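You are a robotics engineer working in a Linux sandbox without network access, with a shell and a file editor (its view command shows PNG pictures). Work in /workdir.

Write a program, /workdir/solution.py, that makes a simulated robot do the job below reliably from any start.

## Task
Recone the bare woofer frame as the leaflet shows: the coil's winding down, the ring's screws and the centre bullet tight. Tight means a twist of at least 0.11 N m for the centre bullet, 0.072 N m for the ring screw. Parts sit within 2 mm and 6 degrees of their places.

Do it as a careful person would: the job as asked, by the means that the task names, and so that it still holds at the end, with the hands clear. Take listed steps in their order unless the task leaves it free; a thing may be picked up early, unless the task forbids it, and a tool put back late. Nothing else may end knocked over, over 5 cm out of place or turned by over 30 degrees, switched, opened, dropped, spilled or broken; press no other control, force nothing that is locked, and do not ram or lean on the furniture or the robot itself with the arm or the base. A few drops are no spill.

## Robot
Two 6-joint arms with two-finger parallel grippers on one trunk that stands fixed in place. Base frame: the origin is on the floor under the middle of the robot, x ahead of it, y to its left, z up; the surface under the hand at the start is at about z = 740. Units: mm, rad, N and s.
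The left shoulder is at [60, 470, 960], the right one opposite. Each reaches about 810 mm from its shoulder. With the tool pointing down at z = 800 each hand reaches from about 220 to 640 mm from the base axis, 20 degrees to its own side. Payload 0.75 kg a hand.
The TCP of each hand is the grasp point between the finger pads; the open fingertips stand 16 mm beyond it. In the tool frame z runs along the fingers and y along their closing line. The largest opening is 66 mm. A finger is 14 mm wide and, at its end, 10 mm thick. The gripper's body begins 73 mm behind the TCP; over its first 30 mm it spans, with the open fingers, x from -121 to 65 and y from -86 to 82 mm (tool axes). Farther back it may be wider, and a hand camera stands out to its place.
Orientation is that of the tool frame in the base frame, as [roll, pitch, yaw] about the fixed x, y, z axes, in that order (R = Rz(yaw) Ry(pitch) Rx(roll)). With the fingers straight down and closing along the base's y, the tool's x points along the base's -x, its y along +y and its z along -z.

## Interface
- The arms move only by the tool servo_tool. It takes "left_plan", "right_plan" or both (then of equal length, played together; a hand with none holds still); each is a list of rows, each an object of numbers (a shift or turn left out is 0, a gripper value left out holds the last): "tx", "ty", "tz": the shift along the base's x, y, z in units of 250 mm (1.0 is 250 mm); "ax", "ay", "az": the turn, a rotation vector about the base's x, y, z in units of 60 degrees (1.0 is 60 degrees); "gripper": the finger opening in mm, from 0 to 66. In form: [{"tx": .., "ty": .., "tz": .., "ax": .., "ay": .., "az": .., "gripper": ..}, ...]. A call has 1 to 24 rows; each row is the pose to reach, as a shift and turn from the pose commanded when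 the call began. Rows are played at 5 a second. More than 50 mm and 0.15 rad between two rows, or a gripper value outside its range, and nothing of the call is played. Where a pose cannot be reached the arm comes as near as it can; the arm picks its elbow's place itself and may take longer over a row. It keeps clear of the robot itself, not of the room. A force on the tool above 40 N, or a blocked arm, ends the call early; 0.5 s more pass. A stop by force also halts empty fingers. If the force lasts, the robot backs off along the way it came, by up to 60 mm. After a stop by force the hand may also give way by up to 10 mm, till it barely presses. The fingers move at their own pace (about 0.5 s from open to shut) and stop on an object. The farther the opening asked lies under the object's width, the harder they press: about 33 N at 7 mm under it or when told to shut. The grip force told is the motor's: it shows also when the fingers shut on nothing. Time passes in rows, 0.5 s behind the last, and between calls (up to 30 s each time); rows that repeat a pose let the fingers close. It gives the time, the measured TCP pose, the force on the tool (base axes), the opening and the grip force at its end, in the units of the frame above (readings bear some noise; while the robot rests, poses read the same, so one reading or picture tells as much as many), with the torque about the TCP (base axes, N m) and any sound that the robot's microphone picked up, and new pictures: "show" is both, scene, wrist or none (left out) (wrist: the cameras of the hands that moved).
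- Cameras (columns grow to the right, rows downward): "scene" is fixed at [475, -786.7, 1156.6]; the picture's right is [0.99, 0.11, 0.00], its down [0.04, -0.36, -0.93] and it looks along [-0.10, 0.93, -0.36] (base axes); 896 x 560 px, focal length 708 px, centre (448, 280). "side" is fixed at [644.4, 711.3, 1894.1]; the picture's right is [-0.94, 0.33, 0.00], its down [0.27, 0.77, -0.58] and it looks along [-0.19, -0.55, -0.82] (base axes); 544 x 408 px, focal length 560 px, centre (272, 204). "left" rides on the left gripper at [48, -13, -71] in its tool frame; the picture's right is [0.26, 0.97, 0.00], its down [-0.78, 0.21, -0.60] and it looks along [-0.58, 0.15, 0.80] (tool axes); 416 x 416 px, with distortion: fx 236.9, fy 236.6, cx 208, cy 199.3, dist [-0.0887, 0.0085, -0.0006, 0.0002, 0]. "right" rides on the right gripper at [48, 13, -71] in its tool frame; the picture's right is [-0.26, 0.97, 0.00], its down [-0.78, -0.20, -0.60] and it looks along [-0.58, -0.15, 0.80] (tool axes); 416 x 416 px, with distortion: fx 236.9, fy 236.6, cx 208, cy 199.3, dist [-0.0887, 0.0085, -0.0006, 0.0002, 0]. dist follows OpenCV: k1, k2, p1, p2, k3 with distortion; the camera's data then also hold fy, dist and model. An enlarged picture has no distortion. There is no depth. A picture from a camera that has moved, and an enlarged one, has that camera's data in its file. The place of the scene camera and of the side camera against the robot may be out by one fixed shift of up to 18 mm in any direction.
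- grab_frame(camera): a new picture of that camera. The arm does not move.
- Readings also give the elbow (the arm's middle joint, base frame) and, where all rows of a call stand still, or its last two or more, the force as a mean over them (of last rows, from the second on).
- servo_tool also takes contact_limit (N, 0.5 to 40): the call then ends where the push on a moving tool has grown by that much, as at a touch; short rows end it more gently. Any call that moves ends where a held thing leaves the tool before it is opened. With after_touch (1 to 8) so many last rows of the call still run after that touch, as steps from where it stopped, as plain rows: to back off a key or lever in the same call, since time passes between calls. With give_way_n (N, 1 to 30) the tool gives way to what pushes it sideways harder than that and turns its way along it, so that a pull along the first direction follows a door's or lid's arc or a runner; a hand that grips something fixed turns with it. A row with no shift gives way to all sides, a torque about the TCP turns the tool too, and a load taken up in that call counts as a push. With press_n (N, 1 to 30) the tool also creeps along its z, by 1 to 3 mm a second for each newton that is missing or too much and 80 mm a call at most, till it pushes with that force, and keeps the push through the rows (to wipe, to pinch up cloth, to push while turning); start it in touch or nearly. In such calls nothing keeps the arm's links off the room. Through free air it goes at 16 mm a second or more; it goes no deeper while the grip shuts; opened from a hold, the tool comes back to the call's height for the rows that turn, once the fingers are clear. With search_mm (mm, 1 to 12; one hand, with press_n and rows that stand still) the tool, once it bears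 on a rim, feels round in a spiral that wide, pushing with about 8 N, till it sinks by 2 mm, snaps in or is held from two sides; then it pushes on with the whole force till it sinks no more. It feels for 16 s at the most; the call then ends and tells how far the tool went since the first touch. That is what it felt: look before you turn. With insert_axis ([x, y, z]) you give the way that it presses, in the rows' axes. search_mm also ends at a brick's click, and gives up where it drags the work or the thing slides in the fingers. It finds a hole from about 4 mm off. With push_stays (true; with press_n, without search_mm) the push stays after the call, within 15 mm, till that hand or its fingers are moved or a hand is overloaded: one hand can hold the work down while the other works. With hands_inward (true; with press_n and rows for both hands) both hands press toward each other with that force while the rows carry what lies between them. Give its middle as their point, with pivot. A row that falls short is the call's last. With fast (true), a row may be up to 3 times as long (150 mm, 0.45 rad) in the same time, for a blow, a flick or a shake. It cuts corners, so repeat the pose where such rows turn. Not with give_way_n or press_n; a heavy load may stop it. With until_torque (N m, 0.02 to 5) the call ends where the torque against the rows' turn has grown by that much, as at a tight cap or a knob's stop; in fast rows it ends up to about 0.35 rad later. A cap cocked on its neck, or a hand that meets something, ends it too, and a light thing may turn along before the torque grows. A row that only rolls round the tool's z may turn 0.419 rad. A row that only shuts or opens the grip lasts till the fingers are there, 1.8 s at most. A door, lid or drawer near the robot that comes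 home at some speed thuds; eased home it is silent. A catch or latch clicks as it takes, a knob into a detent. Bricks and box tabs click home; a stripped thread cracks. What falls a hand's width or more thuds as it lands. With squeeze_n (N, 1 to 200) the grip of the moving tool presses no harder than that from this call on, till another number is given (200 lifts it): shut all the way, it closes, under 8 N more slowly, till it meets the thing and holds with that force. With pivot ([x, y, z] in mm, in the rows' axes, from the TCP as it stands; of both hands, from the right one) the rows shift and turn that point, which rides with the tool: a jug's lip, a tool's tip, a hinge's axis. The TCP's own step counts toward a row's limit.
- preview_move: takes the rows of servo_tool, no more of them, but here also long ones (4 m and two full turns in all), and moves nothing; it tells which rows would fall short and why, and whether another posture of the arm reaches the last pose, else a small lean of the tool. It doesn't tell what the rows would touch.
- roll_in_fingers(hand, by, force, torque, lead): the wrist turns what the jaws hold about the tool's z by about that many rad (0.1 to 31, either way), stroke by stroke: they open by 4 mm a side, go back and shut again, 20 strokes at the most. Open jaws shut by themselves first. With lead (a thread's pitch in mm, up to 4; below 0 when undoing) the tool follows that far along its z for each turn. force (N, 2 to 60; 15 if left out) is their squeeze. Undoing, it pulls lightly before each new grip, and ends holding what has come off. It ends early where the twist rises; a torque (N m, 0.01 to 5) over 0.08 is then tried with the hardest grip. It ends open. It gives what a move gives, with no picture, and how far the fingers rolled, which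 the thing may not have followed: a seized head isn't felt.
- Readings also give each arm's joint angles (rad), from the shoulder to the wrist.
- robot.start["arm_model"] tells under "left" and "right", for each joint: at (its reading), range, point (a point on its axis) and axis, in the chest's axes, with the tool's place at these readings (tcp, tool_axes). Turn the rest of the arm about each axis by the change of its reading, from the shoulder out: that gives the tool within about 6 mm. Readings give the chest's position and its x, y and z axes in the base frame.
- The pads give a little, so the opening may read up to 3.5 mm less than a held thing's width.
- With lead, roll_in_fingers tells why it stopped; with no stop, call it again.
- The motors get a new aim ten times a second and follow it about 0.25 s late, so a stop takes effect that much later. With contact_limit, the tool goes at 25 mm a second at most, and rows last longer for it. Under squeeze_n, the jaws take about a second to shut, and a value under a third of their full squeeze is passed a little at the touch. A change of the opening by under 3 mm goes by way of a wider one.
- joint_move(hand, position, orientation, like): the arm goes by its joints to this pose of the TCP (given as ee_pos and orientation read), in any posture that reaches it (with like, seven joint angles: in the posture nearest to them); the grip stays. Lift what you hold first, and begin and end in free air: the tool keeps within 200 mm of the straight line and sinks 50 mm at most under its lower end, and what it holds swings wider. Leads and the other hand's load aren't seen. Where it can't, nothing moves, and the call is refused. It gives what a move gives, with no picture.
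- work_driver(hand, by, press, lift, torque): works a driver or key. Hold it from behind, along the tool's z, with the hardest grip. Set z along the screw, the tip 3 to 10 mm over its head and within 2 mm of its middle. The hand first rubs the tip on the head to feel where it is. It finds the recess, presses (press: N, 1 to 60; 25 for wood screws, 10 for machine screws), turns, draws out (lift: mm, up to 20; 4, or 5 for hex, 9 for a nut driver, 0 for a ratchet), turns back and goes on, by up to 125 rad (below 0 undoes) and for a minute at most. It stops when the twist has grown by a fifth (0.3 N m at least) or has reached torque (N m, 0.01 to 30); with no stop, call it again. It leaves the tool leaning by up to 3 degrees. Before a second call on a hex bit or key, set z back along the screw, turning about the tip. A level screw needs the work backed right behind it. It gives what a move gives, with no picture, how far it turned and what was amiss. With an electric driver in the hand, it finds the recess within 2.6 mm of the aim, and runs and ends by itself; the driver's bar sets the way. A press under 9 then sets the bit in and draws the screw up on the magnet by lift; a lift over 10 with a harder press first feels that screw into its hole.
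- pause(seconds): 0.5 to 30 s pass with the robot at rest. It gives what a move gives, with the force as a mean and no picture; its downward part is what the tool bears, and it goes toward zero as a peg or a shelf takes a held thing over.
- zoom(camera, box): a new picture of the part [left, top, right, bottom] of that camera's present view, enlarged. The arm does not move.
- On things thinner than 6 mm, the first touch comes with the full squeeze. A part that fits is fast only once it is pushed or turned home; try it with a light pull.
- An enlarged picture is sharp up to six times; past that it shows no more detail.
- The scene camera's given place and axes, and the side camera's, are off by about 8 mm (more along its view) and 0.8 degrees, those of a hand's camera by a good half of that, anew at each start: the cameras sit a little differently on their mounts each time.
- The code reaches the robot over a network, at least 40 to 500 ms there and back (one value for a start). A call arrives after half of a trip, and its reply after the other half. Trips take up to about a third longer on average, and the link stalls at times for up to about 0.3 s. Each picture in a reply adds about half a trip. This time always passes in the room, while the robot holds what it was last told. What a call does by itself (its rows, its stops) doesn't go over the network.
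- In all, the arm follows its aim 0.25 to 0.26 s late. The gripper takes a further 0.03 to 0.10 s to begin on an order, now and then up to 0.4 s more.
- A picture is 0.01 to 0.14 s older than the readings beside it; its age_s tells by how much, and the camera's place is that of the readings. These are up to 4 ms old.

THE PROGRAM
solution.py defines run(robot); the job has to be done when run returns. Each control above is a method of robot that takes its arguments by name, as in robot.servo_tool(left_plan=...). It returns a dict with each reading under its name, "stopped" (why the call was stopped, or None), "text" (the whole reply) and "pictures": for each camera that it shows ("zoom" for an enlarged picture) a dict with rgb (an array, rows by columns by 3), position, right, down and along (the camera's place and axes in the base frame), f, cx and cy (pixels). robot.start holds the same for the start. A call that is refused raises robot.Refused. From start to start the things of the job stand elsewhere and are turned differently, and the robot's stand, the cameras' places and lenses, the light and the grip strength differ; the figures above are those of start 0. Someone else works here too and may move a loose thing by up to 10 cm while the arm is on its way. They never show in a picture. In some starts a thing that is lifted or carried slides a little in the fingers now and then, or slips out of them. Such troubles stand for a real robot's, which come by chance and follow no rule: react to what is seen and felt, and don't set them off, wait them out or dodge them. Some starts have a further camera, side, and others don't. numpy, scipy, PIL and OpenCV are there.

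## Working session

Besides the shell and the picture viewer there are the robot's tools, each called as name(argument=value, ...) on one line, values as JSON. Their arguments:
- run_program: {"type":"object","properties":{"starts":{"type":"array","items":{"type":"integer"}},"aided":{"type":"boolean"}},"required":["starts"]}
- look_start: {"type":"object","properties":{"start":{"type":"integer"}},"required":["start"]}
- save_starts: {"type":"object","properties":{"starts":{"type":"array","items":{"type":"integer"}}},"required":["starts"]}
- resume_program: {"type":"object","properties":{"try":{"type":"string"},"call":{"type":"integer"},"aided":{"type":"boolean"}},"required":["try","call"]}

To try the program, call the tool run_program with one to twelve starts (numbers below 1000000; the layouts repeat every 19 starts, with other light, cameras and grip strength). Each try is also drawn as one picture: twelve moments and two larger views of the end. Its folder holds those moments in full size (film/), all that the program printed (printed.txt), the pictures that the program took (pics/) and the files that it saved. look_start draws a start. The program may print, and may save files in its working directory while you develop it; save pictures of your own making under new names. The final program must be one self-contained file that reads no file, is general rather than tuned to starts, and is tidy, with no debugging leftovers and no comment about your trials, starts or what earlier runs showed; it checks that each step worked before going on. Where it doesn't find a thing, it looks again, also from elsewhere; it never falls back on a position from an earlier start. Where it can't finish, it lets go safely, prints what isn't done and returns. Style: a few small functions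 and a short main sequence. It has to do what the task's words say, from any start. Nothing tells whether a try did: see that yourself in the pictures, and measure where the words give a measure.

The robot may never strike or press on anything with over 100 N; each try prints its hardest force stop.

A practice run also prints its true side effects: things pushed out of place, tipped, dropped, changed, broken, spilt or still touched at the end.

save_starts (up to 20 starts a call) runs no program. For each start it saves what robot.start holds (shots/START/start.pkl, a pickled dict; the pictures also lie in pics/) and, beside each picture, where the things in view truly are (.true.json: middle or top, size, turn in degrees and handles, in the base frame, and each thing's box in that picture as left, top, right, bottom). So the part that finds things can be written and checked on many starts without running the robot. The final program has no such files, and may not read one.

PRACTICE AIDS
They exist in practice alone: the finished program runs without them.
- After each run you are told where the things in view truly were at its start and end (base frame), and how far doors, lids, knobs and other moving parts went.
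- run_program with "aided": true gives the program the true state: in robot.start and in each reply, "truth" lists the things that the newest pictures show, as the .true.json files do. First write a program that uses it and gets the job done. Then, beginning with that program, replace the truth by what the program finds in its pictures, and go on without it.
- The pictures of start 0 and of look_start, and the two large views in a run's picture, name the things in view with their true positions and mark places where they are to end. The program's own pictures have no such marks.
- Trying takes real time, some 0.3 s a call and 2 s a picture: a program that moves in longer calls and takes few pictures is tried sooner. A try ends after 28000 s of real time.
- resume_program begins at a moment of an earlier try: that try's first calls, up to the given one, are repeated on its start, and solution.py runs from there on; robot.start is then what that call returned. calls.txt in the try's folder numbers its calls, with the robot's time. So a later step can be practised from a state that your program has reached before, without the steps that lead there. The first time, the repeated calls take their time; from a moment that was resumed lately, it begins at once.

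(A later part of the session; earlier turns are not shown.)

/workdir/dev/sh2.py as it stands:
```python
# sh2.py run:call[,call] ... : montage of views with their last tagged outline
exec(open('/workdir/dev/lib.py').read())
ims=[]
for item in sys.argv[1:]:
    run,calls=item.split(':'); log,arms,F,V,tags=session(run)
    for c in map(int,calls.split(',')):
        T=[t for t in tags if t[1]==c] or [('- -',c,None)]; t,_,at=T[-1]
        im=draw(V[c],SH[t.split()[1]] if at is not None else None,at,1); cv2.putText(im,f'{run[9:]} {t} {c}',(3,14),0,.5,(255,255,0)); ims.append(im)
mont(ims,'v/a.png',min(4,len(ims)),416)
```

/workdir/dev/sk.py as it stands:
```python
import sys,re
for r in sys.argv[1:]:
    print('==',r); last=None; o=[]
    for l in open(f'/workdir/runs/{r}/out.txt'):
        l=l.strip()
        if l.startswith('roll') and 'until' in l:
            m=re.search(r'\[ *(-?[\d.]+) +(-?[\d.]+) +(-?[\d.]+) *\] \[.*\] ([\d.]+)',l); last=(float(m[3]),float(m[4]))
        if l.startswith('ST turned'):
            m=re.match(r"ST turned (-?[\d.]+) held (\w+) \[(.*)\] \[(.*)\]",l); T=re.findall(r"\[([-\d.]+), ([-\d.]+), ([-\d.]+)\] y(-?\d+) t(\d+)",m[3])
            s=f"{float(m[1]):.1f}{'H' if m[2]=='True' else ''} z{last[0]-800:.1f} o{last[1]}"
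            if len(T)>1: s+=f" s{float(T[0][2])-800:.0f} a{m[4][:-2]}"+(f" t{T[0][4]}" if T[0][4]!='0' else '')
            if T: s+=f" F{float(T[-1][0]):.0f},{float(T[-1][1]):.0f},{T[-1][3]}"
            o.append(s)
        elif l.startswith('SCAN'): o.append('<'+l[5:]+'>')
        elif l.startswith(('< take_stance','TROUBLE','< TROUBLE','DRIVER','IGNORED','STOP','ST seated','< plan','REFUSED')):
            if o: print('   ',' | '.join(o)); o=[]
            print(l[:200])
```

```bash
cd /workdir
last(){ awk -v n=$2 '/^> plan/{k++} k==n' runs/029_start$1/out.txt | sed '/> tighten/,$d' | grep -v '!!\|watch_woofer' | cut -c1-170; }; last 8 3; echo; last 2 4; echo; last 7 4
```

```text
> plan 301 t 584.1 w 786 cpu 76
< plan right [ 425. -426.  749.] tilt 0 span 370 place 0
> pick 301 t 584.1 w 792 cpu 82 right
  fit pick screw [306] [ 0.23 -1.14  0.  ] [0. 0. 0.] 0.84 at [ 425.2 -427.6  749. ] true [426.0, -426.0, 749.0] y-48 t0
  fit pick screw [308] [0.13 0.01 0.  ] [0. 0. 0.] 0.81 at [ 425.4 -427.6  749. ] true [426.0, -426.0, 749.0] y-48 t0
      c g 309 [-0.28  0.26  8.77] 0.2 [-3.1  1.2  6. ]
      c g 310 [-0.86 -0.61  3.79] 0.5 [-3.   0.7  6.5]
      c g 311 [0.01 0.09 2.06] 0.2 [0.  0.3 5.8]
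      c g 312 [-0.2  -0.49  1.06] 0.2 [-1.9  0.4  5.8]
      c g 313 [-0.3  -0.38  0.16] 0.2 [-1.7 -0.9  6.2]
    grip 314 8.3 18.5
    grip 315 8.3 18.6
  fit gauge_grip screw [317] [-0.01 -1.13 -0.  ] [ 0.4  1.3 -0. ] 0.62 at [ 426.1 -428.6  778.7] true [428.0, -426.0, 779.0] y-49 t3
> insert 318 t 619.4 w 821 cpu 83 right
  fit gauge_grip screw [323] [-0.26  0.73  0.  ] [1.5 0.9 0. ] 0.96 at [ 319.5 -120.1  852.2] true [319.0, -119.0, 852.0] y43 t2
  fit gauge_grip screw [325] [-0.52  0.54 -0.  ] [1.7 0.1 0. ] 0.96 at [ 320.7 -116.5  839.9] true [321.0, -115.0, 838.0] y42 t2
      c g 326 [0.37 1.75 8.97] 0.3 [2.6 3.2 7.2]
      c g 327 [0.24 0.47 3.33] 0.6 [-1.4 -1.   4.8]
      c g 328 [ 0.04 -0.15  1.74] 0.9 [0.5 1.6 5.7]
      c g 329 [ 0.23 -0.04  1.34] 0.8 [2.  2.8 6.2]
      c g 330 [ 0.33 -0.15  0.34] 0.9 [-1.1 -1.5  4.6]
> lower 331 t 637.7 w 847 cpu 84 right
      c l 331 [-0.36 -0.77  9.15] 1.2 [-0.7 -1.5  5.6]
      c l 332 [-0.38 -0.65  8.64] 1.1 [-1.2 -2.7 10.6]
      c l 333 [0.38 0.27 8.63] 0.8 [ 1.1  0.7 11.9]
< lower 8.63
  fit gauge_grip screw [338] [ 0.08 -0.63 -0.  ] [ 0.5  0.2 -0. ] 0.64 at [ 318.6 -120.4  845.5] true [318.0, -119.0, 846.0] y42 t8
  fit gauge_grip screw [340] [ 0.36 -0.46  0.  ] [0.7 0.1 0. ] 0.58 at [ 321.7 -119.4  839.1] true [321.0, -118.0, 839.0] y42 t7
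      c g 341 [ 0.33 -0.69  6.18] 0.3 [-1.4 -1.4  5.4]
      c g 342 [ 0.2  -0.68  3.37] 0.3 [-2.1 -2.1  3.8]
      c g 343 [-0.18 -1.1   1.18] 0.6 [-2.1 -3.5  4.5]
      c g 344 [-0.98 -1.32 -0.73] 0.8 [-3.  -5.9  4.2]
      c g 345 [-0.83 -0.2  -0.95] 0.5 [-2.8 -3.4  4.8]
      c g 346 [-0.83 -0.2  -1.15] 0.6 [-4.1 -4.6  3.2]
      c g 347 [-0.84 -0.22 -1.27] 0.5 [-4.4 -3.3  3.6]
      c g 348 [ 0.12 -0.01 -1.39] 0.4 [-0.2  1.1  4.8]
> lower 349 t 657.7 w 876 cpu 85 right
      c l 349 [0.6  0.3  8.81] 0.3 [-2.1 -2.   6.4]
      c l 350 [1.24 1.44 8.49] 0.2 [-6.1 -9.1  8.2]
      c l 351 [1.33 1.63 8.48] 0.3 [-4.2 -6.3 10.8]
< lower 8.48
  fit gauge_grip screw [356] [ 0.65  0.43 -0.01] [ 0.6  0.1 -0. ] 0.77 at [ 318.5 -121.2  844. ] true [317.0, -121.0, 845.0] y41 t13
  fit gauge_grip screw [358] [ 0.49 -0.37  0.  ] [ 1.2 -0.1  0. ] 0.75 at [ 319.  -119.9  836.3] true [318.0, -119.0, 837.0] y41 t12
      c g 359 [0.31 0.02 6.83] 0.3 [2.3 2.6 7.1]
      c g 360 [-0.81 -0.79  2.54] 0.5 [2.6 2.2 5.4]
      c g 361 [-0.81 -1.    1.94] 0.5 [1.8 1.  5. ]
      c g 362 [-0.83 -0.69  0.13] 0.5 [ 0.  -2.3  4.9]
      c g 363 [-0.94 -0.79 -0.37] 0.5 [-0.9 -2.6  4.4]
      c g 364 [-1.14 -1.   -1.56] 0.6 [-4.4 -5.9  3.5]
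      c g 365 [ 0.34 -0.13 -1.74] 0.3 [2.6 2.1 4.3]
> lower 366 t 676.3 w 905 cpu 86 right
      c l 366 [0.51 0.38 8.75] 0.2 [-0.6 -0.3  7.5]
      c l 367 [1.17 1.41 8.24] 0.3 [0.9 1.1 9.4]
      c l 368 [1.24 1.61 8.11] 0.3 [ -9.8 -11.6   8.7]
      c l 369 [1.22 1.9  7.89] 0.4 [-4.6 -3.9 13.6]
< lower 7.89
  fit gauge_grip screw [374] [1.01 0.55 0.  ] [0.9 0.1 0. ] 0.76 at [ 320.8 -119.6  847.1] true [319.0, -120.0, 848.0] y39 t19
  fit gauge_grip screw [376] [ 0.26 -0.09  0.  ] [ 0.2  0.5 -0. ] 0.72 at [ 321.  -118.6  835.9] true [319.0, -119.0, 837.0] y39 t20
      c g 377 [ 0.42 -0.94  6.04] 0.6 [-0.5 -2.2  5.3]
      c g 378 [ 0.38 -0.61  4.63] 0.4 [3.5 4.5 6.8]
      c g 379 [-0.52 -1.25 -0.16] 0.9 [-4.6 -7.3  2. ]
      c g 380 [-0.62 -1.14 -0.27] 0.9 [-3.7 -6.6  2.5]
      c g 381 [-0.44  0.53 -0.65] 0.5 [3.2 2.9 3.9]
      c g 382 [-0.64  0.41 -0.77] 0.6 [-5.1 -6.3  1.5]
      c g 383 [-0.74  0.41 -0.87] 0.6 [-5.1 -5.2  2. ]
      c g 384 [-0.74  0.31 -0.97] 0.6 [-4.5 -5.2  1.8]
      c g 385 [-0.75  0.31 -1.07] 0.6 [-4.5 -5.2  2.1]
      c g 386 [-0.05  0.1  -1.16] 0.7 [-5.3 -6.   1.7]
> lower 387 t 699.6 w 939 cpu 87 right
      c l 387 [-0.05 -0.    9.44] 0.7 [-2.5 -2.5  4.5]
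      c l 388 [ 0.13 -0.1   7.84] 0.6 [0.6 0.2 7.7]
      c l 389 [0.51 0.42 7.63] 0.5 [-0.8 -2.1  9.5]
      c l 390 [1.72 2.38 6.4 ] 0.2 [ 3.4  3.1 10.7]
< lower 6.4
  fit gauge_grip screw [395] [ 0.64 -0.56 -0.  ] [-0.1 -0.1  0. ] 0.85 at [ 319.3 -121.5  845.4] true [316.0, -123.0, 847.0] y37 t34
  fit gauge_grip screw [397] [ 0.52 -0.49  0.  ] [ 0.3 -0.2  0. ] 0.84 at [ 321.1 -120.9  838.2] true [318.0, -122.0, 839.0] y37 t32
      c g 398 [ 0.64 -0.11  7.57] 0.3 [2.3 2.3 6.9]
      c g 399 [ 0.05 -0.75  3.18] 0.4 [-1.7 -2.9  4.9]
      c g 400 [ 0.04 -0.85  1.38] 0.5 [-0.8 -2.6  6.3]
      c g 401 [ 0.13 -0.65  0.88] 0.5 [-0.3 -1.1  5.7]
      c g 402 [ 0.02 -0.97 -1.13] 0.7 [-4.2 -6.   4.2]
      c g 403 [-0.07 -0.98 -1.62] 0.8 [-5.7 -8.9  2.9]
      c g 404 [-0.11 -0.16 -1.75] 0.5 [-4.3 -5.8  3.9]
> lower 405 t 719.2 w 966 cpu 88 right
      c l 405 [-0.22  0.04  7.35] 0.6 [-5.9 -5.7  4.6]
      c l 406 [0.54 0.87 6.44] 0.4 [-4.8 -6.9  5.7]
      c l 407 [1.1  1.79 5.53] 0.1 [-3.  -4.   8.1]
      c l 408 [1.55 2.08 4.39] 0.2 [-8.8 -9.9  6.4]
      c l 409 [1.46 2.07 3.99] 0.3 [0.  0.9 9.9]
      c l 410 [ 0.41 -0.1  -2.37] 1.2 [-4.3 -5.6  6.3]
      c l 411 [ 0.33 -0.09 -2.85] 1.3 [-0.7 -2.4  8.2]
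      c l 412 [ 0.51  0.12 -3.35] 1.2 [ 1.4  1.4 13.8]
< lower -3.35
> check_seated 416 t 733.9 w 984 cpu 89 right screw
  fit check_seated frame [416] [0. 0. 0.] [0. 0. 0.] 0.0 at [370.8 -75.3 779. ] true [370.0, -75.0, 776.0] y92 t0
  fit check_seated screw [417, 418] [ 1.4  -0.82 -2.69] [ 0.4 -1.4 -0. ] 0.48 at [ 320.6 -120.7  810.3] true [317.0, -123.0, 816.0] y2 t73
< TROUBLE check_seated the screw does not sit in its place
IGNORED the screw does not sit in its place
   ST seated ['[317.0, -123.0, 816.0] y2 t73', '[420.0, -121.0, 808.0] y-119 t0', '[370.0, -75.0, 776.0] y92 t0']
      c g 427 [-0.59 -0.43  8.38] 0.2 [-6.2 -0.9  2.7]
      c g 428 [ 0.09 -0.12  6.25] 0.4 [5.  1.2 6.8]
      c g 429 [-0.7  -0.36  0.77] 0.8 [-6.9 -2.2  2.8]
      c g 430 [-0.7  -0.36  0.47] 0.8 [0.3 0.3 5.5]
    grip 431 41.8 23.9
    grip 432 41.8 23.8
DRIVER up [ 555.65 -347.79 1020.33] [-31.2  -7.2 -15.5]
DRIVER aim [317.0, -123.0, 816.0] y2 t73 [321.0, -124.0, 838.0] [-0.02, 0.02, 1.0] [-4.  1. -3.] 92.0
      h 437 4 [ 4. -1.  3.] -> [-0.14 -1.02 -1.21] 0.7 [ -0. -11.  -6.  -2.  -0.]
DRIVER aim [317.0, -123.0, 816.0] y2 t73 [316.0, -126.0, 834.0] [-0.01, 0.03, 1.0] [ 1.  3. -2.] 92.0
      h 443 4 [-1. -3.  2.] -> [ 0.76 -0.16 -0.42] 1.1 [ 1. -4.  0.  1.  5.]
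DRIVER aim [317.0, -123.0, 816.0] y2 t73 [320.0, -120.0, 831.0] [-0.03, 0.01, 1.0] [-3. -3. -1.] 92.0
      h 449 4 [3. 3. 1.] -> [-0.93  0.25  0.52] 1.4 [ 1. -5. -6.  2.  4.]
DRIVER done [315.0, -125.0, 815.0] y10 t69 [370.0, -75.0, 776.0] y92 t0 278.0
DRIVER aim [420.0, -121.0, 808.0] y-119 t0 [414.0, -129.0, 831.0] [-0.01, 0.02, 1.0] [ 6.  8. -4.] 92.0
      h 460 3 [-6. -8.  4.] -> [-0.66 -0.44  0.49] 2.3 [ -2.   3. -14.   2.   5.]
DRIVER aim [420.0, -121.0, 808.0] y-119 t0 [424.0, -116.0, 828.0] [-0.04, -0.01, 1.0] [-4. -5. -4.] 92.0
      h 465 4 [4. 5. 4.] -> [-1.03  0.5  -1.92] 2.0 [-1. -9. -5.  3.  6.]
DRIVER aim [420.0, -121.0, 808.0] y-119 t0 [415.0, -125.0, 822.0] [-0.01, 0.01, 1.0] [5. 4. 0.] 92.0
      h 471 1 [-5. -4.  0.] -> [-0.65  0.06  0.15] 1.7 [ 2. -8.  2. -4. -6.]
DRIVER done [420.0, -121.0, 808.0] y-119 t0 [370.0, -75.0, 776.0] y92 t0 149.0
STATE end ['frame [370.0, -75.0, 776.0] y92 t0', 'ring [370.0, -75.0, 809.0] y2 t0', 'bullet [573.0, -128.0, 777.0] y90 t0', 'screw [328.0, -141.0, 743.0] y-42 t80', 'scr
END t 850.3 w 1143

> plan 492 t 844.8 w 1211 cpu 86
< plan right [485. -62. 749.] tilt 16 span 550 place 0
> pick 492 t 844.8 w 1215 cpu 89 right
  fit pick screw [499] [-0.13  0.27  0.  ] [0. 0. 0.] 0.89 at [484.9 -61.7 749. ] true [481.0, -68.0, 749.0] y-44 t0
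  fit pick screw [501] [-0.23  0.34  0.  ] [0. 0. 0.] 0.9 at [484.6 -61.4 749. ] true [481.0, -68.0, 749.0] y-44 t0
      c g 502 [ 0.09 -0.23 10.24] 0.6 [-10.8 -12.1   4.7]
      c g 503 [0.99 0.56 5.04] 0.6 [-15.7 -17.7   3.7]
      c g 504 [0.49 0.14 1.73] 0.5 [-13.1 -11.5   5.3]
      c g 505 [0.79 0.44 1.03] 0.5 [ -9.2 -10.    5.2]
      c g 506 [0.88 0.54 0.92] 0.5 [-8.3 -8.2  4.6]
      c g 507 [0.03 1.03 0.58] 0.5 [-1.1 -1.1  3.5]
    grip 508 8.3 23.2
    grip 509 8.3 23.0
  fit gauge_grip screw [511] [ 0.7  -0.2   0.19] [-1.3  1.1 -0.3] 0.79 at [485.9 -59.8 777.3] true [482.0, -67.0, 778.0] y-44 t2
> insert 512 t 880.1 w 1244 cpu 90 right
  fit gauge_grip screw [516] [0.41 0.55 0.18] [ 0.9 -2.1 -0.4] 0.88 at [344.9  60.8 842.9] true [343.0, 55.0, 843.0] y15 t1
  fit gauge_grip screw [518] [ 0.8  -0.03  0.1 ] [-0.7 -1.2 -0.4] 0.78 at [342.9  64.1 839.3] true [341.0, 59.0, 839.0] y15 t2
      c g 519 [-0.23 -0.38  7.4 ] 0.2 [2.6 5.3 6.1]
      c g 520 [-0.4  -0.4   2.89] 0.2 [2.6 5.3 5.3]
      c g 521 [-0.39 -0.41  1.4 ] 0.1 [3.2 4.9 6.4]
      c g 522 [-0.58 -0.91 -0.74] 0.4 [ 0.  -0.1  4.1]
      c g 523 [-0.68 -1.01 -1.04] 0.4 [ 0.6 -0.4  4.3]
      c g 524 [-0.79 -0.71 -1.24] 0.4 [-5.4 -8.4  2.6]
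      c g 525 [-0.69 -0.41 -2.04] 0.4 [-12.  -22.1   1.6]
      c g 526 [-0.49 -0.11 -2.05] 0.4 [-10.8 -20.3   0.4]
> lower 527 t 896.6 w 1267 cpu 91 right
      c l 527 [-0.5   0.29  9.06] 0.4 [-1.9 -2.8  5.3]
      c l 528 [0.49 0.98 9.09] 0.1 [-1.2 -2.1  5.9]
      c l 529 [1.68 2.54 8.77] 0.7 [ 5.2  9.2 10.6]
< lower 8.77
  fit gauge_grip screw [534] [ 0.31 -0.69 -0.13] [-2.5  0.5 -0.2] 0.94 at [341.2  62.  841.3] true [339.0, 56.0, 842.0] y14 t6
  fit gauge_grip screw [536] [ 0.28 -0.48 -0.08] [ 0.5 -0.6 -0.1] 0.82 at [343.9  63.5 837.4] true [342.0, 58.0, 837.0] y13 t4
      c g 537 [-0.   -2.11  6.34] 0.2 [-1.9 -5.5  4.6]
      c g 538 [-0.2  -2.01 -0.23] 0.5 [-10.9 -19.6   1.8]
      c g 539 [ 0.78 -0.31  0.29] 0.3 [-11.2 -23.4   0.7]
      c g 540 [ 0.56 -0.01  0.09] 0.4 [-10.8 -20.7   0.3]
      c g 541 [0.56 0.18 0.2 ] 0.3 [ -9.6 -19.2   1.3]
      c g 542 [-0.33  0.37  0.12] 0.2 [ -4.1 -10.4   0.8]
      c g 543 [-0.44  0.47  0.12] 0.2 [-1.4 -3.8  2.2]
      c g 544 [-0.54  0.57 -0.08] 0.2 [-0.6 -0.8  3.1]
      c g 545 [-0.64  0.47 -0.28] 0.2 [0.4 0.3 3. ]
      c g 546 [-0.75  0.58 -0.5 ] 0.3 [0.4 0.3 1.3]
      c g 547 [-0.75  0.58 -0.6 ] 0.3 [-4.7 -6.9  2.2]
      c g 548 [-0.74  0.47 -0.8 ] 0.3 [ 4.8 10.   3. ]
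> lower 549 t 918.1 w 1296 cpu 92 right
      c l 549 [-0.43  0.86 10.13] 0.1 [-1.4 -1.8  3.5]
      c l 550 [-0.59  0.95  8.96] 0.2 [-10.8 -18.6   0.7]
      c l 551 [-0.59  0.86  8.95] 0.3 [-3.6 -4.7  6.4]
      c l 552 [-0.38  1.24  8.99] 0.2 [-3.2 -2.   6.5]
      c l 553 [0.42 2.14 8.81] 0.3 [-2.9 -3.7  7.8]
      c l 554 [0.52 2.23 8.82] 0.4 [-3.6 -4.6  9.8]
< lower 8.82
  fit gauge_grip screw [559] [ 0.1  -0.87 -0.2 ] [-2.3  0.9 -0.1] 0.84 at [342.5  63.1 843. ] true [341.0, 58.0, 844.0] y12 t9
  fit gauge_grip screw [561] [ 0.05 -0.83 -0.2 ] [-1.4  0.3 -0.1] 0.74 at [340.5  64.  835.4] true [339.0, 59.0, 836.0] y12 t8
      c g 562 [-0.2  -1.36  8.97] 0.2 [-1.9 -4.5  4.1]
      c g 563 [ 0.01 -0.28  5.19] 0.2 [ 0.  -2.1  5.2]
      c g 564 [0.2  0.3  2.49] 0.3 [-2.3 -6.6  3.3]
      c g 565 [-0.72 -0.19 -0.08] 0.2 [-0.5 -1.3  3.6]
      c g 566 [-0.82 -0.19 -0.58] 0.2 [ -5.5 -13.3   2. ]
      c g 567 [-0.92 -0.09 -0.78] 0.2 [ -6.8 -12.3   2.5]
      c g 568 [-0.92 -0.09 -0.88] 0.2 [-5.  -8.   2.2]
      c g 569 [-0.91 -0.09 -1.08] 0.2 [-4.3 -7.5  2. ]
      c g 570 [ 0.28  0.59 -1.56] 0.3 [2.2 4.3 4.7]
> lower 571 t 939.3 w 1326 cpu 94 right
      c l 571 [0.38 1.28 9.28] 0.4 [1.7 4.4 4.9]
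      c l 572 [0.39 1.27 8.79] 0.5 [ -6.7 -13.    4.1]
      c l 573 [0.49 1.27 8.79] 0.5 [2.7 4.8 7.7]
      c l 574 [0.49 1.37 8.79] 0.5 [ -8.4 -13.5   6.8]
      c l 575 [0.78 1.77 8.79] 0.5 [ -8.8 -17.9   6.7]
      c l 576 [0.78 1.77 8.79] 0.5 [-2.8 -4.6 10.8]
< lower 8.79
  fit gauge_grip screw [581] [ 0.7  -0.28  0.03] [ 0.8 -1.6 -0.3] 0.78 at [342.5  65.7 846. ] true [340.0, 60.0, 846.0] y12 t10
  fit gauge_grip screw [583] [ 0.18 -0.37 -0.07] [-0.7  0.4  0. ] 0.63 at [341.1  67.1 840.8] true [339.0, 62.0, 841.0] y11 t10
      c g 584 [-0.41 -0.72  6.61] 0.2 [2.  1.5 5.2]
      c g 585 [-0.2   0.16  4.04] 0.3 [3.7 4.7 6.7]
      c g 586 [-0.69 -0.45  0.8 ] 0.2 [-0.2 -0.7  4.7]
      c g 587 [-0.78 -1.04 -1.12] 0.2 [-2.2 -4.5  4.6]
      c g 588 [-0.88 -0.94 -2.04] 0.3 [ -7.4 -14.2   3. ]
      c g 589 [-0.48 -0.65 -2.23] 0.2 [-11.9 -22.8   1.5]
      c g 590 [-0.44 -0.15 -2.19] 0.5 [-12.4 -23.2   1.5]
> lower 591 t 958.6 w 1359 cpu 95 right
      c l 591 [-0.66  0.25  8.8 ] 0.4 [ -4.9 -10.3   4. ]
      c l 592 [0.14 1.23 8.75] 0.3 [-3.1 -4.9  6.7]
      c l 593 [0.44 1.63 8.66] 0.4 [-2.3 -5.4  7.7]
      c l 594 [1.06 2.79 8.45] 0.9 [1.2 4.  9.8]
< lower 8.45
  fit gauge_grip screw [599] [0.93 0.49 0.26] [ 0.  -0.6 -0.2] 0.72 at [342.6  67.2 844. ] true [339.0, 60.0, 844.0] y10 t18
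  fit gauge_grip screw [601] [ 0.47 -0.56 -0.07] [-0.1 -0.  -0. ] 0.82 at [338.6  65.6 835. ] true [336.0, 59.0, 835.0] y10 t18
      c g 602 [-1.47  0.69  7.34] 0.3 [-2.1 -2.3  3.8]
      c g 603 [-0.64 -0.2   3.89] 0.5 [-0.9  1.2  5.2]
      c g 604 [-0.83 -0.7   0.96] 0.6 [-3.7 -5.3  3.3]
      c g 605 [-0.74 -0.7   0.74] 0.6 [-3.5 -5.5  4. ]
      c g 606 [-0.92 -1.29 -2.3 ] 0.9 [ -8.8 -17.8   1.8]
      c g 607 [-0.32 -0.21 -2.14] 0.6 [-5.8 -9.8  2.8]
> lower 608 t 974.4 w 1384 cpu 95 right
      c l 608 [1.66 0.58 8.58] 0.2 [-3.  -4.1  4.3]
      c l 609 [1.98 1.06 8.33] 0.2 [2.5 6.1 6.9]
      c l 610 [2.25 1.38 8.29] 0.2 [-11.7 -20.6   3.6]
      c l 611 [2.66 2.06 8.02] 0.2 [4.5 8.6 9. ]
< lower 8.02
  fit gauge_grip screw [616] [0.84 0.97 0.36] [-0.5  1.3  0.2] 0.63 at [340.8  66.2 844. ] true [337.0, 58.0, 845.0] y9 t22
  fit gauge_grip screw [618] [0.93 0.61 0.28] [-1.4 -0.2 -0.2] 0.75 at [343.1  69.  837.6] true [340.0, 61.0, 838.0] y11 t22
      c g 619 [0.17 1.88 8.3 ] 0.5 [-3.6 -3.5  4.6]
      c g 620 [0.07 0.12 3.27] 0.4 [-2.5 -4.6  3.9]
      c g 621 [0.07 0.11 2.27] 0.4 [ -4.5 -10.2   3.4]
      c g 622 [0.07 0.41 0.96] 0.4 [ -8.1 -16.    1.9]
      c g 623 [-0.71 -0.29 -0.67] 0.8 [-12.5 -21.3  -0.3]
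      c g 624 [-0.61 -0.19 -0.67] 0.8 [ -7.6 -12.1   1.7]
      c g 625 [-0.51 -0.19 -0.77] 0.8 [-6.3 -8.8  2.9]
      c g 626 [-0.3  -0.28 -0.87] 0.8 [-5.5 -8.1  2.7]
> lower 627 t 992.7 w 1411 cpu 97 right
      c l 627 [-0.3  -0.29  9.93] 0.8 [-3.9 -6.1  4.4]
      c l 628 [ 0.01 -0.18  8.01] 0.9 [ -8.3 -14.5   3.9]
      c l 629 [0.4  0.79 8.07] 0.5 [-1.7 -2.3  5.3]
      c l 630 [2.01 2.07 7.63] 0.2 [1.8 3.3 7.6]
      c l 631 [2.12 2.27 7.45] 0.2 [-1.1  0.2  8.2]
      c l 632 [2.21 2.47 7.34] 0.2 [-6.1 -9.6  8.8]
< lower 7.34
  fit gauge_grip screw [637] [0.48 0.07 0.09] [-0.3  0.2  0. ] 0.65 at [342.6  66.4 845. ] true [339.0, 58.0, 847.0] y9 t28
  fit gauge_grip screw [639] [ 0.01 -1.4  -0.36] [-0.3 -0.2 -0.1] 0.79 at [338.1  64.6 836.6] true [335.0, 58.0, 838.0] y8 t28
      c g 640 [-0.89  0.54  7.  ] 0.2 [2.6 2.8 4.4]
      c g 641 [-1.05 -0.48  3.19] 0.3 [ 0.5 -0.8  3.5]
      c g 642 [-1.47 -0.58  0.54] 0.4 [ 0.3 -0.9  4.3]
      c g 643 [-1.36 -0.87 -0.47] 0.5 [ -5.1 -10.5   1.5]
      c g 644 [-0.84  0.4  -2.42] 0.3 [4.8 8.7 3.2]
      c g 645 [-0.84  0.4  -2.82] 0.5 [4.7 9.4 4.3]
      c g 646 [-1.04  0.3  -3.13] 0.3 [2.5 5.5 3. ]
      c g 647 [-0.33 -0.19 -3.55] 0.4 [-1.4 -0.8  2.5]
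> lower 648 t 1012.8 w 1443 cpu 98 right
      c l 648 [-0.22 -0.29  7.25] 0.4 [-2.2 -4.6  3.1]
      c l 649 [0.41 0.39 6.81] 0.2 [-0.5 -1.4  5.1]
      c l 650 [ 0.28 -0.3   2.93] 0.5 [-10.8 -20.3   2.3]
      c l 651 [ 0.29 -0.4   2.63] 0.5 [-0.1 -0.6  5.7]
      c l 652 [0.57 0.39 1.64] 0.3 [-2.9 -5.   6.5]
      c l 653 [0.89 0.96 0.39] 0.2 [1.  3.2 7.2]
      c l 654 [ 0.99  0.97 -2.26] 0.3 [-4.5 -7.4  5.3]
      c l 655 [ 0.99  0.97 -2.56] 0.3 [0.3 0.  7.5]
      c l 656 [ 1.09  1.07 -2.66] 0.3 [ 0.6  0.  11.9]
< lower -2.66
> check_seated 660 t 1027.5 w 1467 cpu 98 right screw
  fit check_seated frame [660] [ 0.06 -0.07  0.  ] [ 0.   0.  -0.2] 0.54 at [388.1 115.6 779. ] true [387.0, 110.0, 776.0] y174 t0
  fit check_seated screw [661, 662] [ 2.35 -0.09 -4.36] [3.6 1.4 0. ] 0.59 at [343.1  66.4 808.6] true [338.0, 57.0, 816.0] y99 t72
< TROUBLE check_seated the screw does not sit in its place
IGNORED the screw does not sit in its place
   ST seated ['[440.0, 153.0, 808.0] y-161 t0', '[430.0, 57.0, 808.0] y-2 t0', '[338.0, 57.0, 816.0] y99 t72', '[387.0, 110.0, 776.0] y174 t0']
STATE end ['frame [387.0, 110.0, 776.0] y174 t0', 'ring [388.0, 110.0, 809.0] y-51 t0', 'bullet [519.0, 179.0, 777.0] y157 t0', 'screw [440.0, 153.0, 808.0] y-161 t0', 's
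END t 1027.5 w 1473

> plan 451 t 780.1 w 1130 cpu 85
< plan left [383.  92. 749.] tilt 0 span 500 place 0
> pick 451 t 780.1 w 1134 cpu 89 left
  fit pick screw [457] [0.26 0.26 0.  ] [0. 0. 0.] 0.91 at [383.3  92.8 749. ] true [381.0, 98.0, 749.0] y-101 t0
  fit pick screw [459] [-0.21  0.28  0.  ] [0. 0. 0.] 0.92 at [383.  93. 749.] true [381.0, 98.0, 749.0] y-101 t0
      c g 460 [0.11 1.71 8.67] 0.4 [ 2.6 -4.9  5.1]
      c g 461 [0.32 2.12 4.66] 0.2 [0.6 0.3 5.9]
      c g 462 [-0.48  2.53  1.55] 0.1 [-3.4  3.9  4.9]
      c g 463 [ 0.13  1.84 -0.33] 0.2 [-1.4  2.8  3.3]
      c g 464 [-0.46  1.35 -1.34] 0.2 [-9.7 11.4  4. ]
      c g 465 [-0.29  0.54 -1.83] 0.3 [-4.1  6.5  4.4]
    grip 466 8.0 22.6
    grip 467 8.0 22.3
  fit gauge_grip screw [469] [ 1.29 -1.64  0.03] [-2.2  0.1 -0. ] 0.8 at [386.   89.2 780.8] true [384.0, 94.0, 781.0] y-101 t1
> insert 470 t 814.6 w 1160 cpu 90 left
  fit gauge_grip screw [474] [ 1.51 -1.79  0.04] [-1.6 -0.5 -0. ] 0.82 at [316.6  -1.  851.1] true [315.0, 3.0, 851.0] y-88 t2
  fit gauge_grip screw [476] [ 1.41 -1.17  0.04] [-2.  -0.6 -0. ] 0.82 at [315.5  -4.  841.4] true [314.0, 0.0, 841.0] y-88 t1
      c g 477 [ 0.04 -0.81  8.1 ] 0.3 [ 2.5 -5.   6. ]
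      c g 478 [-0.14  0.01  2.75] 0.6 [ 0.1 -0.1  3.6]
      c g 479 [-0.54  0.51  0.62] 0.8 [-4.9  7.2  2.3]
      c g 480 [-0.33  1.02 -2.02] 1.1 [-11.6  19.2   0. ]
      c g 481 [-0.34  0.82 -1.92] 1.1 [-8.4 15.2  1. ]
      c g 482 [-0.24  0.72 -1.91] 1.0 [-7.8 13.   0.5]
      c g 483 [ 0.06 -0.68 -1.86] 0.6 [ 3.8 -7.9  3.5]
      c g 484 [ 0.06 -0.78 -2.14] 0.5 [ 4.3 -8.   5.5]
      c g 485 [ 0.06 -0.38 -2.06] 0.6 [-1.8  2.3  1.9]
> lower 486 t 831.7 w 1183 cpu 91 left
      c l 486 [ 0.06 -0.28  8.94] 0.6 [ 3.7 -7.   6.1]
      c l 487 [ 0.76 -0.88  8.87] 0.4 [ 5.8 -9.5  9.4]
< lower 8.87
  fit gauge_grip screw [492] [ 1.26 -1.03  0.  ] [0.9 0.9 0. ] 0.87 at [313.6  -0.2 845.5] true [312.0, 4.0, 846.0] y-89 t3
  fit gauge_grip screw [494] [ 1.4  -0.57  0.03] [ 0.4  1.5 -0. ] 0.85 at [316.2  -3.3 837.3] true [315.0, 1.0, 837.0] y-89 t2
      c g 495 [-0.32 -0.16  7.12] 0.0 [ 2.4 -4.7  5.5]
      c g 496 [-0.11 -0.15  3.42] 0.0 [ 2.8 -5.3  5.8]
      c g 497 [-1.19  1.77 -1.39] 0.9 [-9.5 16.4  0.6]
      c g 498 [-0.8   0.66 -1.99] 1.0 [-11.5  20.7   0.1]
      c g 499 [-0.7   0.46 -1.98] 0.9 [-8.4 13.6  1. ]
      c g 500 [ 0.01 -0.64 -2.42] 0.5 [ 1.3 -1.3  2.6]
      c g 501 [ 0.12 -0.64 -2.42] 0.5 [ 1.4 -2.8  3.7]
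      c g 502 [ 0.12 -0.54 -2.44] 0.6 [-5.6 10.2  0.7]
> lower 503 t 848.5 w 1210 cpu 92 left
      c l 503 [-0.09  0.26  8.75] 0.6 [-6.4  9.7  3.7]
      c l 504 [0.11 0.06 8.75] 0.6 [-4.5  7.2  7.3]
      c l 505 [ 0.91 -0.94  8.68] 0.3 [-0.5  2.2  9.5]
< lower 8.68
  fit gauge_grip screw [510] [ 0.63 -0.4   0.  ] [2.2 1.6 0. ] 0.92 at [313.6   1.3 843.2] true [312.0, 5.0, 844.0] y-88 t5
  fit gauge_grip screw [512] [ 0.88 -0.49  0.01] [ 1.5  1.7 -0. ] 0.95 at [312.4  -1.8 837.6] true [311.0, 2.0, 838.0] y-88 t4
      c g 513 [-1.32  0.28  7.82] 0.1 [ 3.6 -4.7  5.3]
      c g 514 [-1.1   0.29  3.31] 0.1 [ 0.4 -1.1  5. ]
      c g 515 [-1.   0.1  0.9] 0.2 [-0.1  0.2  4.7]
      c g 516 [-1.19  0.3  -0.92] 0.3 [-2.7  3.5  4.8]
      c g 517 [-1.09  0.4  -1.12] 0.3 [-2.9  4.6  3.3]
      c g 518 [ 0.34  1.3  -1.31] 0.3 [-4.2  7.3  2.3]
      c g 519 [ 0.44  1.2  -1.91] 0.3 [-7.1 13.4  1.9]
      c g 520 [ 0.44  1.1  -2.11] 0.3 [-8.5 17.7  0.6]
      c g 521 [ 0.93  0.09 -2.31] 0.3 [-12.3  21.8  -0.2]
      c g 522 [ 1.03 -0.01 -2.31] 0.3 [-6.4 11.4  1.1]
      c g 523 [ 1.03 -0.21 -2.31] 0.3 [-10.   18.1   0.8]
      c g 524 [ 1.03 -0.21 -2.41] 0.3 [ 1.2 -0.2  3.7]
      c g 525 [ 1.03 -0.21 -2.41] 0.3 [0.9 0.7 4. ]
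> lower 526 t 871.8 w 1246 cpu 93 left
      c l 526 [ 1.02 -0.81  8.6 ] 0.1 [ 2.1 -2.4  6.8]
      c l 527 [ 0.9  -1.01  8.6 ] 0.3 [ 4.5 -6.8  9.3]
< lower 8.6
  fit gauge_grip screw [532] [ 1.03 -0.08  0.01] [1.1 1.4 0. ] 0.87 at [313.9  -1.7 844.2] true [313.0, 2.0, 845.0] y-88 t7
  fit gauge_grip screw [534] [0.99 0.17 0.01] [ 0.6  1.5 -0. ] 0.84 at [313.8   1.1 837.6] true [312.0, 5.0, 838.0] y-88 t7
      c g 535 [-0.54 -0.05  7.03] 0.1 [ 2.3 -5.6  6. ]
      c g 536 [-0.51  1.07  1.98] 0.4 [-1.9  3.1  3.8]
      c g 537 [-0.2   0.67  1.61] 0.2 [-1.   0.8  4.6]
      c g 538 [-0.6   0.98 -0.72] 0.4 [-6.4 11.   2.4]
      c g 539 [-0.6   1.08 -1.84] 0.6 [-8.3 14.   1.4]
      c g 540 [ 0.59  1.47 -2.14] 0.5 [-2.8  6.3  2.8]
      c g 541 [ 1.29 -0.43 -2.06] 0.2 [ 3.5 -6.5  3.6]
      c g 542 [ 1.19 -0.42 -2.26] 0.2 [ 4.8 -8.7  6.5]
      c g 543 [ 0.4   0.08 -2.39] 0.3 [-11.6  21.1  -0.4]
> lower 544 t 889.8 w 1273 cpu 94 left
      c l 544 [0.3  0.08 8.6 ] 0.4 [0.5 0.4 5.9]
      c l 545 [ 0.28 -0.02  8.59] 0.3 [-9.4 17.9  4.7]
      c l 546 [ 0.38 -0.72  8.52] 0.1 [-7.1 12.4  8. ]
      c l 547 [ 0.78 -1.32  8.24] 0.2 [-2.4  4.2  9.8]
< lower 8.24
  fit gauge_grip screw [552] [ 1.56 -0.9   0.01] [2.  0.1 0. ] 0.79 at [313.9  -1.2 845.3] true [312.0, 3.0, 847.0] y-88 t12
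  fit gauge_grip screw [554] [ 1.04 -0.77  0.02] [ 0.5 -0.5  0. ] 0.77 at [313.6  -3.2 837. ] true [312.0, 2.0, 837.0] y-87 t12
      c g 555 [-2.04  1.37  2.73] 0.7 [-8.2 13.4  0.8]
      c g 556 [-1.75  0.97  2.64] 0.5 [-4.7  6.2  2.9]
      c g 557 [-1.44  0.67  0.54] 0.5 [-4.6  8.1  3.9]
      c g 558 [-0.01 -0.32 -0.57] 0.1 [ 2.  -3.   3.4]
> lower 559 t 904.3 w 1295 cpu 95 left
      c l 559 [ 0.9  -0.83 10.07] 0.4 [ 2.6 -6.1  4.7]
      c l 560 [ 0.8  -0.92  8.56] 0.3 [-3.2  6.2  2.5]
      c l 561 [ 0.78 -0.93  8.23] 0.2 [-4.9  8.   6. ]
      c l 562 [ 0.88 -1.03  8.22] 0.1 [-10.5  19.    5.7]
      c l 563 [ 0.88 -1.13  8.22] 0.1 [-6.6 14.   7.6]
      c l 564 [ 1.58 -2.83  7.66] 0.4 [-8.3 14.7  7.8]
      c l 565 [ 1.68 -3.73  7.19] 0.6 [ 2.4 -3.7 11. ]
< lower 7.19
  fit gauge_grip screw [570] [1.86 0.04 0.02] [1.2 1.1 0. ] 0.81 at [315.4  -0.3 845.1] true [313.0, 6.0, 847.0] y-88 t25
  fit gauge_grip screw [572] [ 2.05 -0.45  0.03] [ 2.  -0.5  0. ] 0.72 at [316.4  -0.2 838.1] true [314.0, 6.0, 840.0] y-88 t24
      c g 573 [-0.43 -0.55  7.84] 0.7 [ 2.7 -4.7  5. ]
      c g 574 [0.3  1.67 0.76] 0.5 [-6.6 13.4  0.8]
      c g 575 [0.39 0.97 0.48] 0.4 [ 2.9 -4.9  5. ]
      c g 576 [0.39 1.07 0.28] 0.4 [-1.4  3.8  3.5]
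      c g 577 [-0.12  0.67  0.17] 0.4 [-4.9 10.3  2.4]
      c g 578 [-0.12  0.57  0.17] 0.4 [-8.  16.3  0. ]
      c g 579 [-0.32  0.68 -0.73] 0.4 [-6.9 14.5  1.7]
      c g 580 [ 0.19 -0.82 -0.57] 0.0 [-1.8  3.3  2.4]
      c g 581 [ 0.39 -1.22 -0.85] 0.2 [ 2.  -5.6  2.9]
      c g 582 [-1.12 -0.02 -0.92] 0.4 [-6.6 11.   1.7]
      c g 583 [-1.02 -0.02 -1.02] 0.4 [-6.2 10.2  2.6]
      c g 584 [-0.6   0.08 -1.02] 0.5 [-5.7  9.5  2. ]
> lower 585 t 931.1 w 1333 cpu 96 left
      c l 585 [-0.31 -0.52  9.61] 0.2 [ 0.8 -0.2  4.1]
      c l 586 [ 0.3  -0.92  8.64] 0.2 [ 0.9 -2.2  4.4]
      c l 587 [ 0.5  -1.71  6.75] 0.2 [ 0.1 -0.8  6.3]
      c l 588 [ 0.6  -1.61  6.74] 0.2 [-4.2  7.6  6.6]
      c l 589 [ 0.9  -2.11  6.37] 0.3 [ 3.7 -8.   9.8]
< lower 6.37
  fit gauge_grip screw [594] [ 1.63 -0.44  0.02] [1.2 1.3 0. ] 0.78 at [315.7  -1.2 845.3] true [313.0, 5.0, 848.0] y-88 t28
  fit gauge_grip screw [596] [ 2.36 -0.27  0.03] [0.8 0.6 0. ] 0.8 at [315.2  -1.  838. ] true [312.0, 5.0, 840.0] y-87 t28
      c g 597 [0.47 0.08 7.92] 0.2 [ 3.  -4.8  5.3]
      c g 598 [-0.33 -0.2   3.82] 0.2 [ 3.8 -5.2  5.5]
      c g 599 [-1.41  1.42 -1.46] 0.5 [-7.8 14.2  0.7]
      c g 600 [-1.51  1.52 -3.19] 0.8 [-12.2  21.   -0.3]
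      c g 601 [-1.31  0.32 -3.05] 0.5 [-2.8  4.7  2.4]
      c g 602 [-1.21  0.22 -3.05] 0.5 [-7.3 10.9  2. ]
      c g 603 [ 0.51 -0.69 -2.89] 0.3 [-1.1  0.3  2. ]
      c g 604 [ 0.51 -0.69 -3.09] 0.3 [-1.9  3.8  0.8]
      c g 605 [ 0.51 -0.58 -3.18] 0.3 [ 2.1 -2.7  3. ]
      c g 606 [ 0.11  0.72 -3.33] 0.4 [-10.7  20.8   0.8]
> lower 607 t 953.1 w 1362 cpu 97 left
      c l 607 [0.21 0.31 7.47] 0.4 [-0.4  0.2  3.7]
      c l 608 [ 0.61 -0.38  6.5 ] 0.3 [-0.3  1.3  5.8]
      c l 609 [ 0.69 -1.08  6.22] 0.2 [-2.4  6.2  7. ]
      c l 610 [ 1.09 -1.78  5.74] 0.3 [0.4 0.  7.5]
      c l 611 [ 1.19 -2.08  5.36] 0.4 [-1.7  3.6  8.3]
      c l 612 [ 1.08 -3.08  4.35] 0.4 [-5.4  9.1  7.8]
      c l 613 [ 0.71 -2.16 -0.29] 0.1 [-2.9  4.5  3. ]
      c l 614 [ 0.01 -1.05 -2.64] 0.5 [-0.7  1.8  9.3]
      c l 615 [ 0.02 -1.05 -2.64] 0.5 [-7.4 12.9  9.3]
      c l 616 [ 0.13 -1.05 -2.73] 0.5 [ 1.2 -1.9 14. ]
< lower -2.73
> check_seated 620 t 969.7 w 1400 cpu 98 left screw
  fit check_seated frame [620] [ 0.37 -0.12  0.  ] [0.  0.  0.4] 0.5 at [367.1 -43.  779. ] true [366.0, -39.0, 776.0] y104 t0
  fit check_seated screw [621, 622] [0. 0. 0.] [0. 0. 0.] 0.0 at [313.2  -1.6 813. ] true [306.0, 3.0, 815.0] y6 t82
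< TROUBLE check_seated the screw does not sit in its place
IGNORED the screw does not sit in its place
   ST seated ['[425.0, -74.0, 810.0] y-70 t0', '[401.0, 19.0, 808.0] y157 t0', '[306.0, 3.0, 815.0] y6 t82', '[366.0, -39.0, 776.0] y104 t0']
STATE end ['frame [366.0, -39.0, 776.0] y104 t0', 'ring [367.0, -39.0, 809.0] y-31 t0', 'bullet [480.0, -94.0, 777.0] y9 t0', 'screw [425.0, -74.0, 810.0] y-70 t0', 'scre
END t 969.7 w 1409
```

```bash
cd /workdir && grep -n 'watch_woofer' runs/029_start8/out.txt | sed -n '7,10p' | cut -c1-170;  grep -n 'watch_woofer' runs/029_start7/out.txt | sed -n '11,16p' | cut -c1-170; python3 dev/sh2.py 029_start8:321,322,323,325 029_start7:472,473,474,476 029_start2:514,515,516,518
```

```text
187:  fit watch_woofer/s frame [321] [ 0.09 -0.2   0.  ] [ 0.   0.  -0.7] 0.7 at [370.5 -75.1 779. ] true [370.0, -75.0, 776.0] y92 t0
188:  fit watch_woofer frame [321, 322] [-0.48  0.2   0.  ] [ 0.   0.  -0.8] 0.48 at [370.6 -75.3 779. ] true [370.0, -75.0, 776.0] y92 t0
201:  fit watch_woofer/s frame [336] [ 0.11 -0.3   0.  ] [0. 0. 0.] 0.68 at [370.7 -75.4 779. ] true [370.0, -75.0, 776.0] y92 t0
202:  fit watch_woofer frame [336, 337] [ 0.03 -0.03  0.  ] [ 0.  0. -0.] 0.49 at [370.6 -75.3 779. ] true [370.0, -75.0, 776.0] y92 t0
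292:  fit watch_woofer/s frame [472] [-0.02  0.04  0.  ] [0.  0.  0.9] 0.6 at [367.3 -42.1 779. ] true [366.0, -39.0, 776.0] y104 t0
293:  fit watch_woofer frame [472, 473] [-0.11  0.02  0.  ] [ 0.   0.  -0.4] 0.51 at [367.  -42.9 779. ] true [366.0, -39.0, 776.0] y104 t0
309:  fit watch_woofer/s frame [490] [-0.    0.02  0.  ] [0.  0.  0.2] 0.61 at [367.2 -41.9 779. ] true [366.0, -39.0, 776.0] y104 t0
310:  fit watch_woofer frame [490, 491] [0.07 0.1  0.  ] [ 0.   0.  -0.2] 0.47 at [367.  -42.8 779. ] true [366.0, -39.0, 776.0] y104 t0
326:  fit watch_woofer/s frame [508] [0.05 0.03 0.  ] [0.  0.  0.4] 0.6 at [367.1 -42.  779. ] true [366.0, -39.0, 776.0] y104 t0
327:  fit watch_woofer frame [508, 509] [-0.19  0.14  0.  ] [0.  0.  0.1] 0.5 at [366.8 -42.6 779. ] true [366.0, -39.0, 776.0] y104 t0
```

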